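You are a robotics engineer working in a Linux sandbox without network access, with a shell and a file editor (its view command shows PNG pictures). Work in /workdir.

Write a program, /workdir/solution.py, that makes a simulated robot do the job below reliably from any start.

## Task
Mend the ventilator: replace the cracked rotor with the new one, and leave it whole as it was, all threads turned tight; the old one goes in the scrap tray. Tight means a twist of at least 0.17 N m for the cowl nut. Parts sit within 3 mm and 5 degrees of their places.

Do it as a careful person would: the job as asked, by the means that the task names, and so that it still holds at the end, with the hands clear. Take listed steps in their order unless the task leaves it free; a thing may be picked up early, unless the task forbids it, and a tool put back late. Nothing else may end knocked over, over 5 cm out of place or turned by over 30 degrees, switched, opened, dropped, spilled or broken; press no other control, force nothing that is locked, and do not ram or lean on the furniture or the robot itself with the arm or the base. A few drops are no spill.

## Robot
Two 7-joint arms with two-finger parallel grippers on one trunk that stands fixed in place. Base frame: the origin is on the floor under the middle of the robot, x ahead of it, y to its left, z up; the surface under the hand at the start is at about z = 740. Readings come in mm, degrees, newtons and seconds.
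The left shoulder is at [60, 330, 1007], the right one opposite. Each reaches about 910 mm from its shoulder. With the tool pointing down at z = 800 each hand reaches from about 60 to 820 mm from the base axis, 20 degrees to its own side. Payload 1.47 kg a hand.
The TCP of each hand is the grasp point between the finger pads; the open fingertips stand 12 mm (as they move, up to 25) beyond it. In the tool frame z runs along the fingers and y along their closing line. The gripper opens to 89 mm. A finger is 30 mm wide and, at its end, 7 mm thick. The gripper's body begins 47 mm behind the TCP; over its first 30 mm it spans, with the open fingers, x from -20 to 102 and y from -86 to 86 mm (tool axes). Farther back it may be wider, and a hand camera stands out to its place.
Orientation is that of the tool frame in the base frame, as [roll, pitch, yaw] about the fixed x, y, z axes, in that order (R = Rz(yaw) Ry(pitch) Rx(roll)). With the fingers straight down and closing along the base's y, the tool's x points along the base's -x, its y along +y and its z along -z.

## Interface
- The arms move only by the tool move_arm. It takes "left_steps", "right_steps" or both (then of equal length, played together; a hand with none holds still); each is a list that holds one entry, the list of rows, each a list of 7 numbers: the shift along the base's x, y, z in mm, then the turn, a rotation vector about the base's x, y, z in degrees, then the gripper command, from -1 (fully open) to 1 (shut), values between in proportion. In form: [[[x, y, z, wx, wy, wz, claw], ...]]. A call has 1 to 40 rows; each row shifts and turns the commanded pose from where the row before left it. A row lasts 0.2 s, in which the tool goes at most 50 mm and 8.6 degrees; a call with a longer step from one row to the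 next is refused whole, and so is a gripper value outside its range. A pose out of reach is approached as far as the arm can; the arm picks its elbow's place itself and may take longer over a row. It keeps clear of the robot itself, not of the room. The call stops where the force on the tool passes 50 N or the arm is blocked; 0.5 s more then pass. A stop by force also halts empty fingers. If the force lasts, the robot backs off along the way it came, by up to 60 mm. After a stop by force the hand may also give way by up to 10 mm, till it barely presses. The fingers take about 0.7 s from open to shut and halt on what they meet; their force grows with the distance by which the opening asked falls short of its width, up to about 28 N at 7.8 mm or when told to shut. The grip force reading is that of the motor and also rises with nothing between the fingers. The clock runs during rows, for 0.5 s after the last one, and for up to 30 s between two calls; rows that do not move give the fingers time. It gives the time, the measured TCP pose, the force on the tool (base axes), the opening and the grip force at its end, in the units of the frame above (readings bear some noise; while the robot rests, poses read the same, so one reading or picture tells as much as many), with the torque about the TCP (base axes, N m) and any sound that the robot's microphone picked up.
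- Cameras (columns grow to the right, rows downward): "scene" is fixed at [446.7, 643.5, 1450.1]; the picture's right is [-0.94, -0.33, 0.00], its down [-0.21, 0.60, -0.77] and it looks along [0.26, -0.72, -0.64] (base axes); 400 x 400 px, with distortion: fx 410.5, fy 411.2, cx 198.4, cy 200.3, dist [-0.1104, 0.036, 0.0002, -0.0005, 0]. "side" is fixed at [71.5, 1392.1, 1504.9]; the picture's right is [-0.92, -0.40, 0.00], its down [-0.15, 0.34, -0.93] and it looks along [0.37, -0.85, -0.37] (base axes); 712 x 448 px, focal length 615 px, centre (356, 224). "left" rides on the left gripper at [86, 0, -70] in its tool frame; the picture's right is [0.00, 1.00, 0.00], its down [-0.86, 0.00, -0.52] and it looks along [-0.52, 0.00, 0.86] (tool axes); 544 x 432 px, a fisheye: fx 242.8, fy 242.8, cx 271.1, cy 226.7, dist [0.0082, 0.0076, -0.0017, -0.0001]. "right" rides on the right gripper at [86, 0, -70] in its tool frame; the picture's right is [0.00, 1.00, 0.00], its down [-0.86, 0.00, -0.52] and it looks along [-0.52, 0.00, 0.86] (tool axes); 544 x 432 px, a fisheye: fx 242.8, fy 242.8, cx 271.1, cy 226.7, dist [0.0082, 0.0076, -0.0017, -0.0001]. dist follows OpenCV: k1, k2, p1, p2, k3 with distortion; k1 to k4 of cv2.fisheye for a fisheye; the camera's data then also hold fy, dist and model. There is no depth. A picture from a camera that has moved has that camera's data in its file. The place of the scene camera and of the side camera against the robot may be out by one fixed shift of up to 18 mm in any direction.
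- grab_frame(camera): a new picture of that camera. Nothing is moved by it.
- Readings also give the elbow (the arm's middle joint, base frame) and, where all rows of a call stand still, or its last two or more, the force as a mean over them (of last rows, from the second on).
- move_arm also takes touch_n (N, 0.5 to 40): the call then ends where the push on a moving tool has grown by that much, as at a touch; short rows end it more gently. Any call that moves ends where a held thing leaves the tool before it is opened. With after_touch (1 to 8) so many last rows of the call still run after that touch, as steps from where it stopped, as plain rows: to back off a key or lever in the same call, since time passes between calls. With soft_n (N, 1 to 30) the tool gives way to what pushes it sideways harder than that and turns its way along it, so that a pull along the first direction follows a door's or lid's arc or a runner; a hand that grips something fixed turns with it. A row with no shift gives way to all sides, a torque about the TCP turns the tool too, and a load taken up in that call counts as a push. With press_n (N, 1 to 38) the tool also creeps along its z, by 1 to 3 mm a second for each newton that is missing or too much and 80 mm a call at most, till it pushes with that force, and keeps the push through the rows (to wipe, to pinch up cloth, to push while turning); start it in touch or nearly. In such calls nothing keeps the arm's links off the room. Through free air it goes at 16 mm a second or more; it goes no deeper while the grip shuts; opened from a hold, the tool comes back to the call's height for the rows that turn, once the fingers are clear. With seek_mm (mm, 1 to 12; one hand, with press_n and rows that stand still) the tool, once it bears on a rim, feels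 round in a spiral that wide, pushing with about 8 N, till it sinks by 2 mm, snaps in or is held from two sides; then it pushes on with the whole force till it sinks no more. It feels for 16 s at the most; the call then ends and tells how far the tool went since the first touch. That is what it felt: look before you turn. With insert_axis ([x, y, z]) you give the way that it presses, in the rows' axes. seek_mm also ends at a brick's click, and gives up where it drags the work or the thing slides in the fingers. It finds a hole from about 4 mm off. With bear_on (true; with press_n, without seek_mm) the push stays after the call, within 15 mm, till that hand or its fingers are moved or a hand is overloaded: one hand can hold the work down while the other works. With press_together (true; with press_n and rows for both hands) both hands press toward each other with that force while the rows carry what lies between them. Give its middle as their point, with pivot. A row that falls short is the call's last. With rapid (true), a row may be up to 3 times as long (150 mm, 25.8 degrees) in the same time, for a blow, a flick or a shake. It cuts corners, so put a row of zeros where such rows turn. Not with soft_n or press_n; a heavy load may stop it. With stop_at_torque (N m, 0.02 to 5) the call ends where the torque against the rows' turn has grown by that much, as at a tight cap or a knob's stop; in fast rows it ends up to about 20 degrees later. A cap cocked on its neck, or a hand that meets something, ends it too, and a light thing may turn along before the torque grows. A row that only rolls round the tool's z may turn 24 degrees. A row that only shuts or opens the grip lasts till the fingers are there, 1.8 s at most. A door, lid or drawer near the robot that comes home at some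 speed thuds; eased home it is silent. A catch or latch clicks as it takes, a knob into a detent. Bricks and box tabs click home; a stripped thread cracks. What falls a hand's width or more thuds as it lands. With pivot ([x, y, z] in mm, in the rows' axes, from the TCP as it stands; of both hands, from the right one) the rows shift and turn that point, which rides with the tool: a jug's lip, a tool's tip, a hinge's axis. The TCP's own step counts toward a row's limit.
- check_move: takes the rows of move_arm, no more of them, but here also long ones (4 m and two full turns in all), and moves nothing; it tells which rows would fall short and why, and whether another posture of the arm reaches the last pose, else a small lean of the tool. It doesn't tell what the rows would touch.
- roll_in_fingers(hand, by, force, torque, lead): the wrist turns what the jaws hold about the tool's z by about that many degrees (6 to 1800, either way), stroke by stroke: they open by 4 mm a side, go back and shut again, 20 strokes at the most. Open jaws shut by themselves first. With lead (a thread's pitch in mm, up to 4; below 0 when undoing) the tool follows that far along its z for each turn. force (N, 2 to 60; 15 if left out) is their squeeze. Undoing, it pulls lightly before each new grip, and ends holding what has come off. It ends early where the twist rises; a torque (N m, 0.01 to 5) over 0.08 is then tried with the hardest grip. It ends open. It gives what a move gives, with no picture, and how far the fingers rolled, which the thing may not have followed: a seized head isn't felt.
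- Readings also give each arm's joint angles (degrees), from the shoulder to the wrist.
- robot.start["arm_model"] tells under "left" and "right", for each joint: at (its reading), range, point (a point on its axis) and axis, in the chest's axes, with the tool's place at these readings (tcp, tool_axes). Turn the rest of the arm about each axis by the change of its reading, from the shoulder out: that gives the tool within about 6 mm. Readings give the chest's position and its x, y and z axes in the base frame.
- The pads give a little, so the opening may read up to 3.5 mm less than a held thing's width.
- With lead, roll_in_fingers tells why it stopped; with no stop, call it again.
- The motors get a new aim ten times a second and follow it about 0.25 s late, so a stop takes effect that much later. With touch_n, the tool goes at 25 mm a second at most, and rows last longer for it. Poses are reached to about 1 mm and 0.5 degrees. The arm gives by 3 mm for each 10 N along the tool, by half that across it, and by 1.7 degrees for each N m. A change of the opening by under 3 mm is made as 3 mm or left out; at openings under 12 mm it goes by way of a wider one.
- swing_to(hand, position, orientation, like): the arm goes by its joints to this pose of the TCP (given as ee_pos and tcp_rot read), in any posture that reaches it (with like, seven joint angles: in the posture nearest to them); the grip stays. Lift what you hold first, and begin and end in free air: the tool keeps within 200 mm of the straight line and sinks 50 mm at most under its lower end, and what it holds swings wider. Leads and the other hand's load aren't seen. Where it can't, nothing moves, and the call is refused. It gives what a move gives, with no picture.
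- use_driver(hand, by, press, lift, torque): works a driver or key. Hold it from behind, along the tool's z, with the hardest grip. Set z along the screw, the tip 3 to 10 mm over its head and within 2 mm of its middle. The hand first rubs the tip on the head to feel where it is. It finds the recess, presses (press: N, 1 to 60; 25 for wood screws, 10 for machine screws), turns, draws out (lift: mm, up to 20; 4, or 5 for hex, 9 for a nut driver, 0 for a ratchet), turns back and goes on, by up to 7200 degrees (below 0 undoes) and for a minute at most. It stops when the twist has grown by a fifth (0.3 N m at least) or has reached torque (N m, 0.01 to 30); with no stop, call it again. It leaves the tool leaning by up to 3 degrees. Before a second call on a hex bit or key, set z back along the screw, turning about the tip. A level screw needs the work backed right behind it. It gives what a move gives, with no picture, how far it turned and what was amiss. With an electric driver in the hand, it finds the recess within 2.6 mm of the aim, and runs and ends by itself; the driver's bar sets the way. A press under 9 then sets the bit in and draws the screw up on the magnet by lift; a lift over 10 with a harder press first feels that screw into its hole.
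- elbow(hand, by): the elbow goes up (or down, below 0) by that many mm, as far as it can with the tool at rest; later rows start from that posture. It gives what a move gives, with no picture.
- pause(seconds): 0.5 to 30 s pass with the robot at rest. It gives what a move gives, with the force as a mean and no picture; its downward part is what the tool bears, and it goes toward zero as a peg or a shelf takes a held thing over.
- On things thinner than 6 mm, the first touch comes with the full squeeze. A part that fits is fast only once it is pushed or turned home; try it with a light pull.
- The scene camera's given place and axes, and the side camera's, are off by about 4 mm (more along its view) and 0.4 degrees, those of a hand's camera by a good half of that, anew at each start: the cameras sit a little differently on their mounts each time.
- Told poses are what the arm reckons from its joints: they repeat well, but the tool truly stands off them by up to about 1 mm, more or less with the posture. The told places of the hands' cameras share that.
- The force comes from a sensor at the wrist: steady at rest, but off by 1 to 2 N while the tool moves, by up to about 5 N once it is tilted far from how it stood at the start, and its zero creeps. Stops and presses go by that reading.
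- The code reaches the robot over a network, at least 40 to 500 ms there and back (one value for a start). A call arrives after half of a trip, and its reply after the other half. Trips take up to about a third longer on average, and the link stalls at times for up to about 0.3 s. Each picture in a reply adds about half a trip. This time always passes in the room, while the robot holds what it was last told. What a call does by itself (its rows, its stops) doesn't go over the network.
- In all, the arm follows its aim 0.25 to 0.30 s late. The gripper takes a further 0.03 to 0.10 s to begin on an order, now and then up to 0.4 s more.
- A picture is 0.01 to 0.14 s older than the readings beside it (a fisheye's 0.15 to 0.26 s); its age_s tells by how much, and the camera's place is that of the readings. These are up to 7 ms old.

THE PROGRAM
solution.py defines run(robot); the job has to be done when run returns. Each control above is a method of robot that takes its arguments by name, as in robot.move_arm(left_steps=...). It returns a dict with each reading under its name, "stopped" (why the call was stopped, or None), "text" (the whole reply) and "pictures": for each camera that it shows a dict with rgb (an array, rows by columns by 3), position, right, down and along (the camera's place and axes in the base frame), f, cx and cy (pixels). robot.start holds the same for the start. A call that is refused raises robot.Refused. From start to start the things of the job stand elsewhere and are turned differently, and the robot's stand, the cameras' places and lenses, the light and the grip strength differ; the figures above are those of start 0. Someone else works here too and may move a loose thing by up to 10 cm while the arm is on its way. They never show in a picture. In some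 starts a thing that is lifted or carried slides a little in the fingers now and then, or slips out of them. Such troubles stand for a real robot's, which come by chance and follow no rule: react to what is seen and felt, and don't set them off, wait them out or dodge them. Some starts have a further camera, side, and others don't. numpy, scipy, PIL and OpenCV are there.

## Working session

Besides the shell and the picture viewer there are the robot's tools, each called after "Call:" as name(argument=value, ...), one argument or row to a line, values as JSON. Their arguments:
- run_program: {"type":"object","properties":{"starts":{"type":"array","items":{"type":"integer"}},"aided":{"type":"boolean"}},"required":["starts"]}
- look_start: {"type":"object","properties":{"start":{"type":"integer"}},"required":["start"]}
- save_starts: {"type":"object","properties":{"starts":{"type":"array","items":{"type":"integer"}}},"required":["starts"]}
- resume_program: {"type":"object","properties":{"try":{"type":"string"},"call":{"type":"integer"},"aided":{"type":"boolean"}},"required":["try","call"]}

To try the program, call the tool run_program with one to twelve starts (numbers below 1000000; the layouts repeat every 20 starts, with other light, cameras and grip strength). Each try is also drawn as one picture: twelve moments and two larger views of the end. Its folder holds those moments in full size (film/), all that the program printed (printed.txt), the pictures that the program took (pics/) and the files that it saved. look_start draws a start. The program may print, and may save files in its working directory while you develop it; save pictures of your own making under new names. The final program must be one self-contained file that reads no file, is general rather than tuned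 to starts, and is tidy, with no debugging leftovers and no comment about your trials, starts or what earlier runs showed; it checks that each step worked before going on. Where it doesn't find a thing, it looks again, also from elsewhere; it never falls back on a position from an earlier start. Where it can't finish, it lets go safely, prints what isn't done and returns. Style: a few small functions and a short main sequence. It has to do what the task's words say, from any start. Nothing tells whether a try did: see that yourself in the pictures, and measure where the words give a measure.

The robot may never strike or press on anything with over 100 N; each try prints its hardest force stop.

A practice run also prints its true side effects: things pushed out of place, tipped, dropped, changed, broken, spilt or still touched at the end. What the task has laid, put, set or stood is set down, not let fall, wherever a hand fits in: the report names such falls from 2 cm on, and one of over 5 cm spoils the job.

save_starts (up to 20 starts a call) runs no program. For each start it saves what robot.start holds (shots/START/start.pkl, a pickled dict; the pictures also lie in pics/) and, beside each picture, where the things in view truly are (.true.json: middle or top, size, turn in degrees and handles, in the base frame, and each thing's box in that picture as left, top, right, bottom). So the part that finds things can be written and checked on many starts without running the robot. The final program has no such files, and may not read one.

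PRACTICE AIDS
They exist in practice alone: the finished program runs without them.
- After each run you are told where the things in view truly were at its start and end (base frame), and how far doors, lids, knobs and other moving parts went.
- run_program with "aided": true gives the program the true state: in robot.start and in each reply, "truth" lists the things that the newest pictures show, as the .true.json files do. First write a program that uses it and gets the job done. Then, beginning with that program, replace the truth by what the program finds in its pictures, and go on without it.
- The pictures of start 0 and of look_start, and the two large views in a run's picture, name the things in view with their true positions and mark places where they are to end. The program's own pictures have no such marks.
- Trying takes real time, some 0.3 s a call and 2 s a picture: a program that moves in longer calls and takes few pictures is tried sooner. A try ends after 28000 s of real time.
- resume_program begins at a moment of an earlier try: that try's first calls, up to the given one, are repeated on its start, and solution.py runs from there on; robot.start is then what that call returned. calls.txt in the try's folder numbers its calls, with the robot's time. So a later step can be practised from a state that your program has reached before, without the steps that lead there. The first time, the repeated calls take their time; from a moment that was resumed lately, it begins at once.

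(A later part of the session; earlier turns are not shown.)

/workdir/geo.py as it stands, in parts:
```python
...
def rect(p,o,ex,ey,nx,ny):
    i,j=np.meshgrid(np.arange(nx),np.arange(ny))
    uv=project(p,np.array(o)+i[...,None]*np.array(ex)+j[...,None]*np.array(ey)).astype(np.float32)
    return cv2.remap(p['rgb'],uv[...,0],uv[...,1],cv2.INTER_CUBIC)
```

View /workdir/my/m.png

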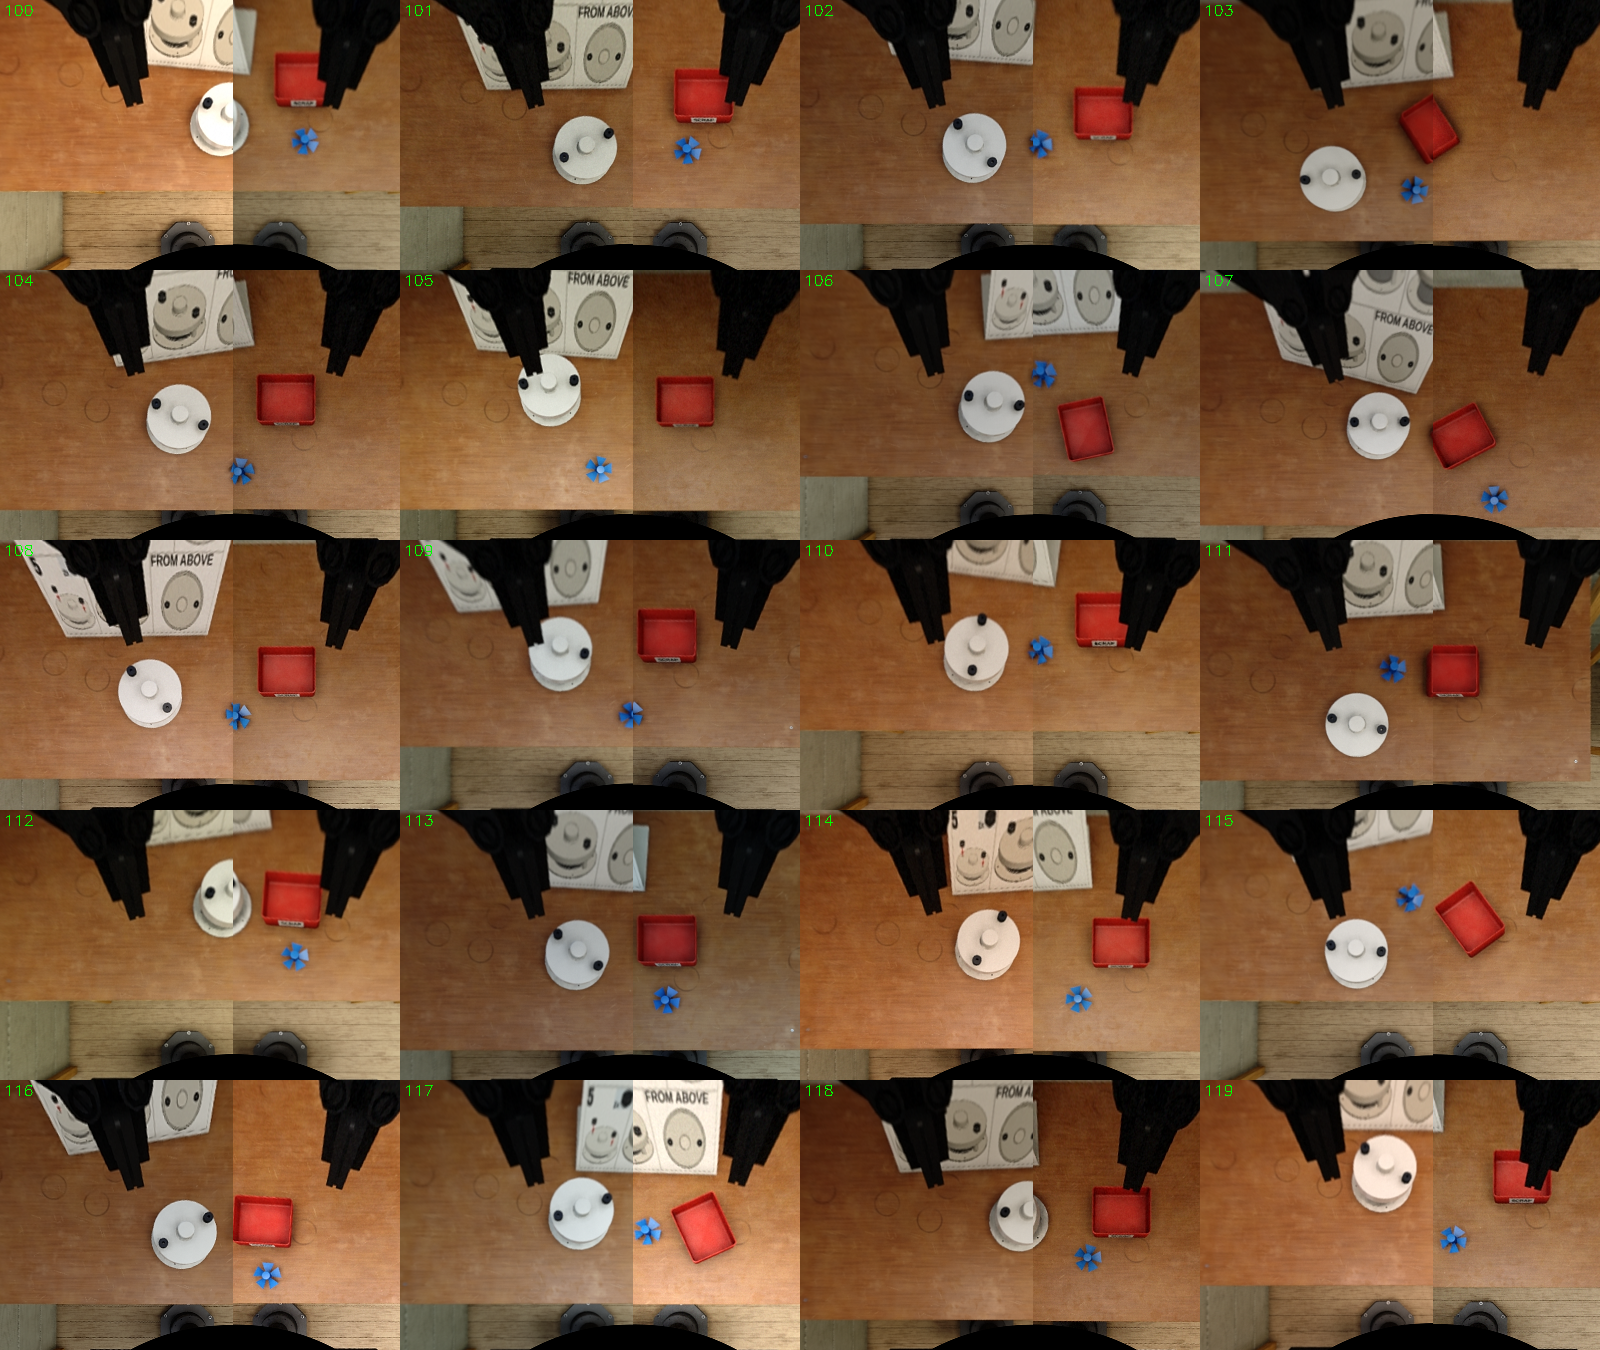

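```bash
cd /workdir && cp t.py ld.py && cat > t.py <<'EOF'
from ld import *
T=[]
for s in range(100,120):
    row=[]
    for n in ('sl','sr'):
        p,tr,l=load(s,n); t={x['name']:x for x in tr}
        im=rect(p,[800,500 if n=='sl' else 100,740],[0,-3,0],[-3,0,0],200,130).astype(float)+3
        f=lambda im:np.stack([np.log(im[...,0]/im[...,1]),np.log(im[...,1]/im[...,2]),np.log(im[...,1])],-1).reshape(-1,3)
        ref=np.median(f(im),0)
        def at(c,r=8): return np.median(f(rect(p,np.array(c)-[r,r,0],[1,0,0],[0,1,0],2*r,2*r).astype(float)+3),0)-ref
        if n=='sl':
            w=f(rect(p,[660,650,740],[0,-3,0],[-3,0,0],90,70).astype(float)+3)-ref
            print(s,ref,'wood',np.percentile(w[:,0],[1,99]),np.percentile(w[:,1],[1,99]),'white',at(np.array(t['vent cowl']['centre'])+[0,0,19]),'floor',at([265,400,740]),end=' ')
        else: print('red',at(t['scrap tray']['centre']),'blue',at(t['rotor']['centre']))
for s in range(100,120,2):
    p,tr,l=load(s,'v'); c=[x for x in tr if x['name']=='vent cowl'][0]['centre']
    T.append(rect(p,[c[0]+110,c[1]+110,796],[0,-.7,0],[-.7,0,0],314,314))
for s in range(100,120,4):
    p,tr,l=load(s,'r'); c=[x for x in tr if x['name']=='rotor'][0]['centre']
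    T.append(rect(p,[c[0]+110,c[1]+110,755],[0,-.7,0],[-.7,0,0],314,314))
cv2.imwrite('my/m.png',np.vstack([np.hstack(T[i:i+5]) for i in range(0,15,5)])[...,::-1])
EOF
python3 t.py | sed 's/  */ /g'
```

```text
100 [0.42 0.51 4.84] wood [-0.02 0.12] [-0.04 0.21] white [-0.42 -0.51 0.72] floor [-0.17 -0.09 -0.02] red [ 0.98 -0.12 -0.73] blue [-1.36 -0.89 0.16]
101 [0.4 0.56 4.42] wood [-0.04 0.15] [-0.07 0.24] white [-0.4 -0.49 0.85] floor [-0.19 -0.06 -0.09] red [ 1. -0.22 -0.71] blue [-1.52 -0.98 0.25]
102 [0.41 0.53 4.33] wood [-0.03 0.12] [-0.07 0.18] white [-0.42 -0.52 0.92] floor [-0.22 -0.15 0.08] red [ 0.94 -0.3 -0.64] blue [-1.68 -1.07 -0.01]
103 [0.49 0.61 4.11] wood [-0.48 0.1 ] [-0.57 0.21] white [-0.48 -0.57 1.09] floor [-0.26 -0.12 0.17] red [ 1.02 -0.31 -0.76] blue [-1.49 -1.1 0.3 ]
104 [0.41 0.51 4.52] wood [-0.03 0.11] [-0.05 0.22] white [-0.39 -0.47 0.83] floor [-0.19 -0.09 0.01] red [ 0.79 -0.32 -0.44] blue [-0.93 -0.92 0.43]
105 [0.32 0.48 4.75] wood [-0.02 0.12] [-0.04 0.27] white [-0.33 -0.43 0.64] floor [-0.15 -0.08 -0.12] red [ 0.72 -0.29 -0.35] blue [-1.22 -1.04 0.16]
106 [0.42 0.52 4.3 ] wood [-0.05 0.11] [-0.1 0.19] white [-0.42 -0.5 0.91] floor [-0.2 -0.08 0.03] red [ 0.84 -0.36 -0.55] blue [-1.64 -1.28 -0.53]
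107 [0.43 0.49 4.32] wood [-0.01 0.23] [0.05 0.28] white [-0.42 -0.46 0.94] floor [-0.04 -0.04 0.2 ] red [ 0.87 -0.4 -0.51] blue [-0.81 -0.95 0.68]
108 [0.37 0.41 4.69] wood [-0.01 0.12] [-0.01 0.23] white [-0.34 -0.38 0.72] floor [-0.16 -0.09 -0.01] red [ 0.65 -0.26 -0.32] blue [-1.14 -0.85 0.36]
109 [0.37 0.41 4.5 ] wood [-0.03 0.12] [-0.05 0.17] white [-0.39 -0.4 0.82] floor [-0.2 -0.1 0.05] red [ 1.01 -0.26 -0.71] blue [-1.48 -0.96 0.08]
110 [0.44 0.54 4.55] wood [-0.02 0.14] [-0.03 0.27] white [-0.37 -0.47 0.74] floor [-0.16 -0.11 -0.02] red [ 0.94 -0.16 -0.7 ] blue [-1.5 -1. 0.12]
111 [0.49 0.58 4.22] wood [-0.08 0.12] [-0.07 0.16] white [-0.48 -0.55 1.11] floor [-0.3 -0.23 0.36] red [ 1.05 -0.37 -0.69] blue [-1.91 -1.53 -0.72]
112 [0.35 0.53 4.67] wood [-0.02 0.13] [-0.04 0.27] white [-0.35 -0.44 0.74] floor [-0.17 -0.11 -0.05] red [ 0.98 -0.1 -0.78] blue [-1.31 -0.85 0.16]
113 [0.42 0.48 4.22] wood [-0.05 0.12] [-0.04 0.16] white [-0.45 -0.48 0.98] floor [-0.26 -0.17 0.14] red [ 0.97 -0.39 -0.63] blue [-1.2 -0.97 0.47]
114 [0.46 0.56 4.64] wood [-0.01 0.16] [-0.02 0.3 ] white [-0.35 -0.46 0.72] floor [-0.15 -0.09 -0.05] red [ 0.63 -0.21 -0.34] blue [-0.82 -0.8 0.42]
115 [0.37 0.44 4.62] wood [-0.03 0.11] [-0.05 0.19] white [-0.36 -0.41 0.78] floor [-0.17 -0.11 -0.03] red [ 0.8 -0.19 -0.51] blue [-1.74 -1.1 -0.44]
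116 [0.4 0.48 4.41] wood [-0.05 0.08] [-0.08 0.16] white [-0.42 -0.47 0.92] floor [-0.23 -0.17 0.15] red [ 0.76 -0.31 -0.45] blue [-0.88 -0.83 0.45]
117 [0.27 0.33 4.72] wood [0.01 0.13] [-0.01 0.25] white [-0.31 -0.33 0.68] floor [-0.13 -0.01 -0.22] red [ 0.68 -0.21 -0.4 ] blue [-1.21 -0.78 0.21]
118 [0.46 0.61 4.34] wood [-0.01 0.24] [0.01 0.25] white [-0.43 -0.55 0.92] floor [-0.19 -0.08 0.06] red [ 0.82 -0.27 -0.49] blue [-1.16 -1.01 0.43]
119 [0.44 0.47 4.72] wood [-0.02 0.11] [-0.04 0.23] white [-0.36 -0.4 0.75] floor [-0.14 -0.04 -0.21] red [ 0.76 -0.18 -0.5 ] blue [-1.12 -0.84 0.25]
```

View /workdir/my/m.png

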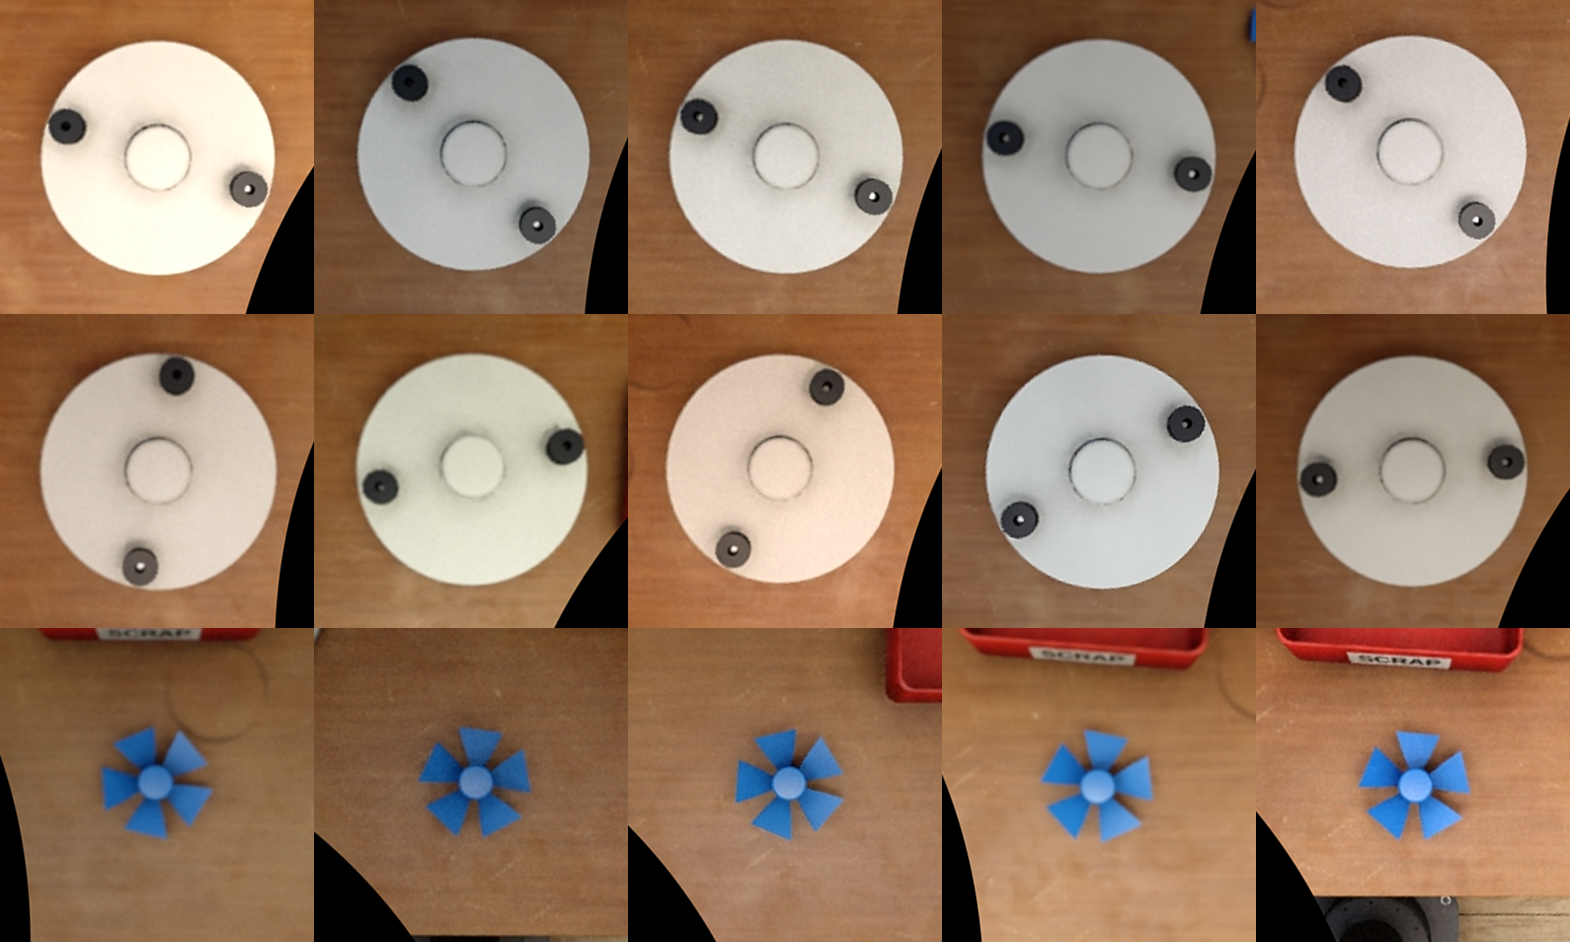

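```bash
cd /workdir && for d in runs/023* runs/024_start11[0-3]; do echo $d $(stat -c %y $d/sl.pkl | cut -c12-19) $(stat -c %y $d/r.pkl | cut -c12-19) $(stat -c %y $d/film.png | cut -c12-19); done; ls runs/012_start0/pics runs/016_start0/pics | tr '\n' ' '; cat runs/023_start100/pics/*left.json | head -c 900; python3 - <<'EOF'
import pickle
r,l=pickle.load(open('runs/023_start100/v.pkl','rb')); print(l['text'], l['stops so far'] if 'stops so far' in l else None)
EOF
```

```text
runs/023_start100 06:59:02 06:59:10 00:00:00
runs/023_start101 06:59:01 06:59:08 00:00:00
runs/023_start102 06:59:03 06:59:10 00:00:00
runs/023_start103 06:59:31 06:59:38 00:00:00
runs/023_start104 06:59:18 06:59:25 00:00:00
runs/023_start105 06:59:17 06:59:25 00:00:00
runs/023_start106 06:59:26 06:59:33 00:00:00
runs/023_start107 06:59:04 06:59:12 00:00:00
runs/023_start108 06:59:15 06:59:22 00:00:00
runs/023_start109 06:59:18 06:59:25 00:00:00
runs/024_start110 07:00:04 07:00:12 00:00:00
runs/024_start111 07:00:22 07:00:31 00:00:00
runs/024_start112 07:00:18 07:00:28 00:00:00
runs/024_start113 07:00:17 07:00:24 00:00:00
runs/012_start0/pics: 230_left.json 230_left.png 232_left.json 232_left.png 234_left.json 234_left.png 237_right.json 237_right.png 246_right.json 246_right.png 249_right.json 249_right.png  runs/016_start0/pics: 256_right.json 256_right.png 299_right.json 299_right.png 303_left.json 303_left.png 312_left.json 312_left.png 318_left.json 318_left.png 324_left.json 324_left.png 331_left.json 331_left.png 338_left.json 338_left.png 346_left.json 346_left.png 349_left.json 349_left.png {"position": [319.6, 223.8, 1103.5], "right": [-0.0019, 1.0, -0.0015], "down": [0.8569, 0.0024, 0.5154], "along": [0.5154, -0.0003, -0.8569], "f": 242.8, "cx": 271.1, "cy": 226.7, "fy": 242.8, "dist":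 [0.0082, 0.0076, -0.0017, -0.0001], "model": "fisheye", "age_s": 0.2}{"position": [398.3, 218.0, 1129.9], "right": [-0.257, 0.9663, 0.0051], "down": [0.8284, 0.2177, 0.5162], "along": [0.4977, 0.1369, -0.8565], "f": 242.8, "cx": 271.1, "cy": 226.7, "fy": 242.8, "dist": [0.0082, 0.0076, -0.0017, -0.0001], "model": "fisheye", "age_s": 0.2}{"position": [623.4, 44.3, 1044.1], "right": [-0.8929, 0.4502, -0.0048], "down": [0.3828, 0.7647, 0.5183], "along": [0.237, 0.461, -0.8553], "f": 242.8, "cx": 271.1, "cy": 226.7, "fy": 242.8, "dist": [0.0082, 0.0076, -0.0017, -0.0001], "model": "fisheye", "age_s": 0.214}clock: 14.5
left_ee_pos: [662.0, 119.9, 975.2]
left_tcp_rot: [-179.7, 0.1, -116.8]
left_wrist_force: [0.1, 0.1, -0.1]
left_mean force: [0.47, -0.26, -0.04]
left_wrist_torque: [0.0, 0.01, -0.01]
left_gripper_width: 0.0
left_gripper_force: 22.6
left_joint angles: [16.2, 34.5, 4.8, 67.9, -2.9, 77.4, -96.1]
left_elbow: [259.9, 268.0, 1219.2]
right_ee_pos: [480.0, -240.1, 1060.1]
right_tcp_rot: [-180.0, 0.1, 164.8]
right_wrist_force: [-0.2, -0.3, -0.1]
right_mean force: [-0.14, -0.29, -0.09]
right_wrist_torque: [0.06, -0.02, -0.01]
right_gripper_width: 0.0
right_gripper_force: 22.8
right_joint angles: [8.6, -9.8, 3.1, 112.2, 0.6, 77.5, -153.2]
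right_elbow: [61.0, -327.0, 1305.1]
left joints allow a turn about the tool's z of: [90.0, -290.0]
chest position: [-0.0, -0.1, 1007.1]
chest axes: [[1.0, 0.0, 0.0], [0.0, 1.0, 0.0], [0.0, 0.0, 1.0]] None
```

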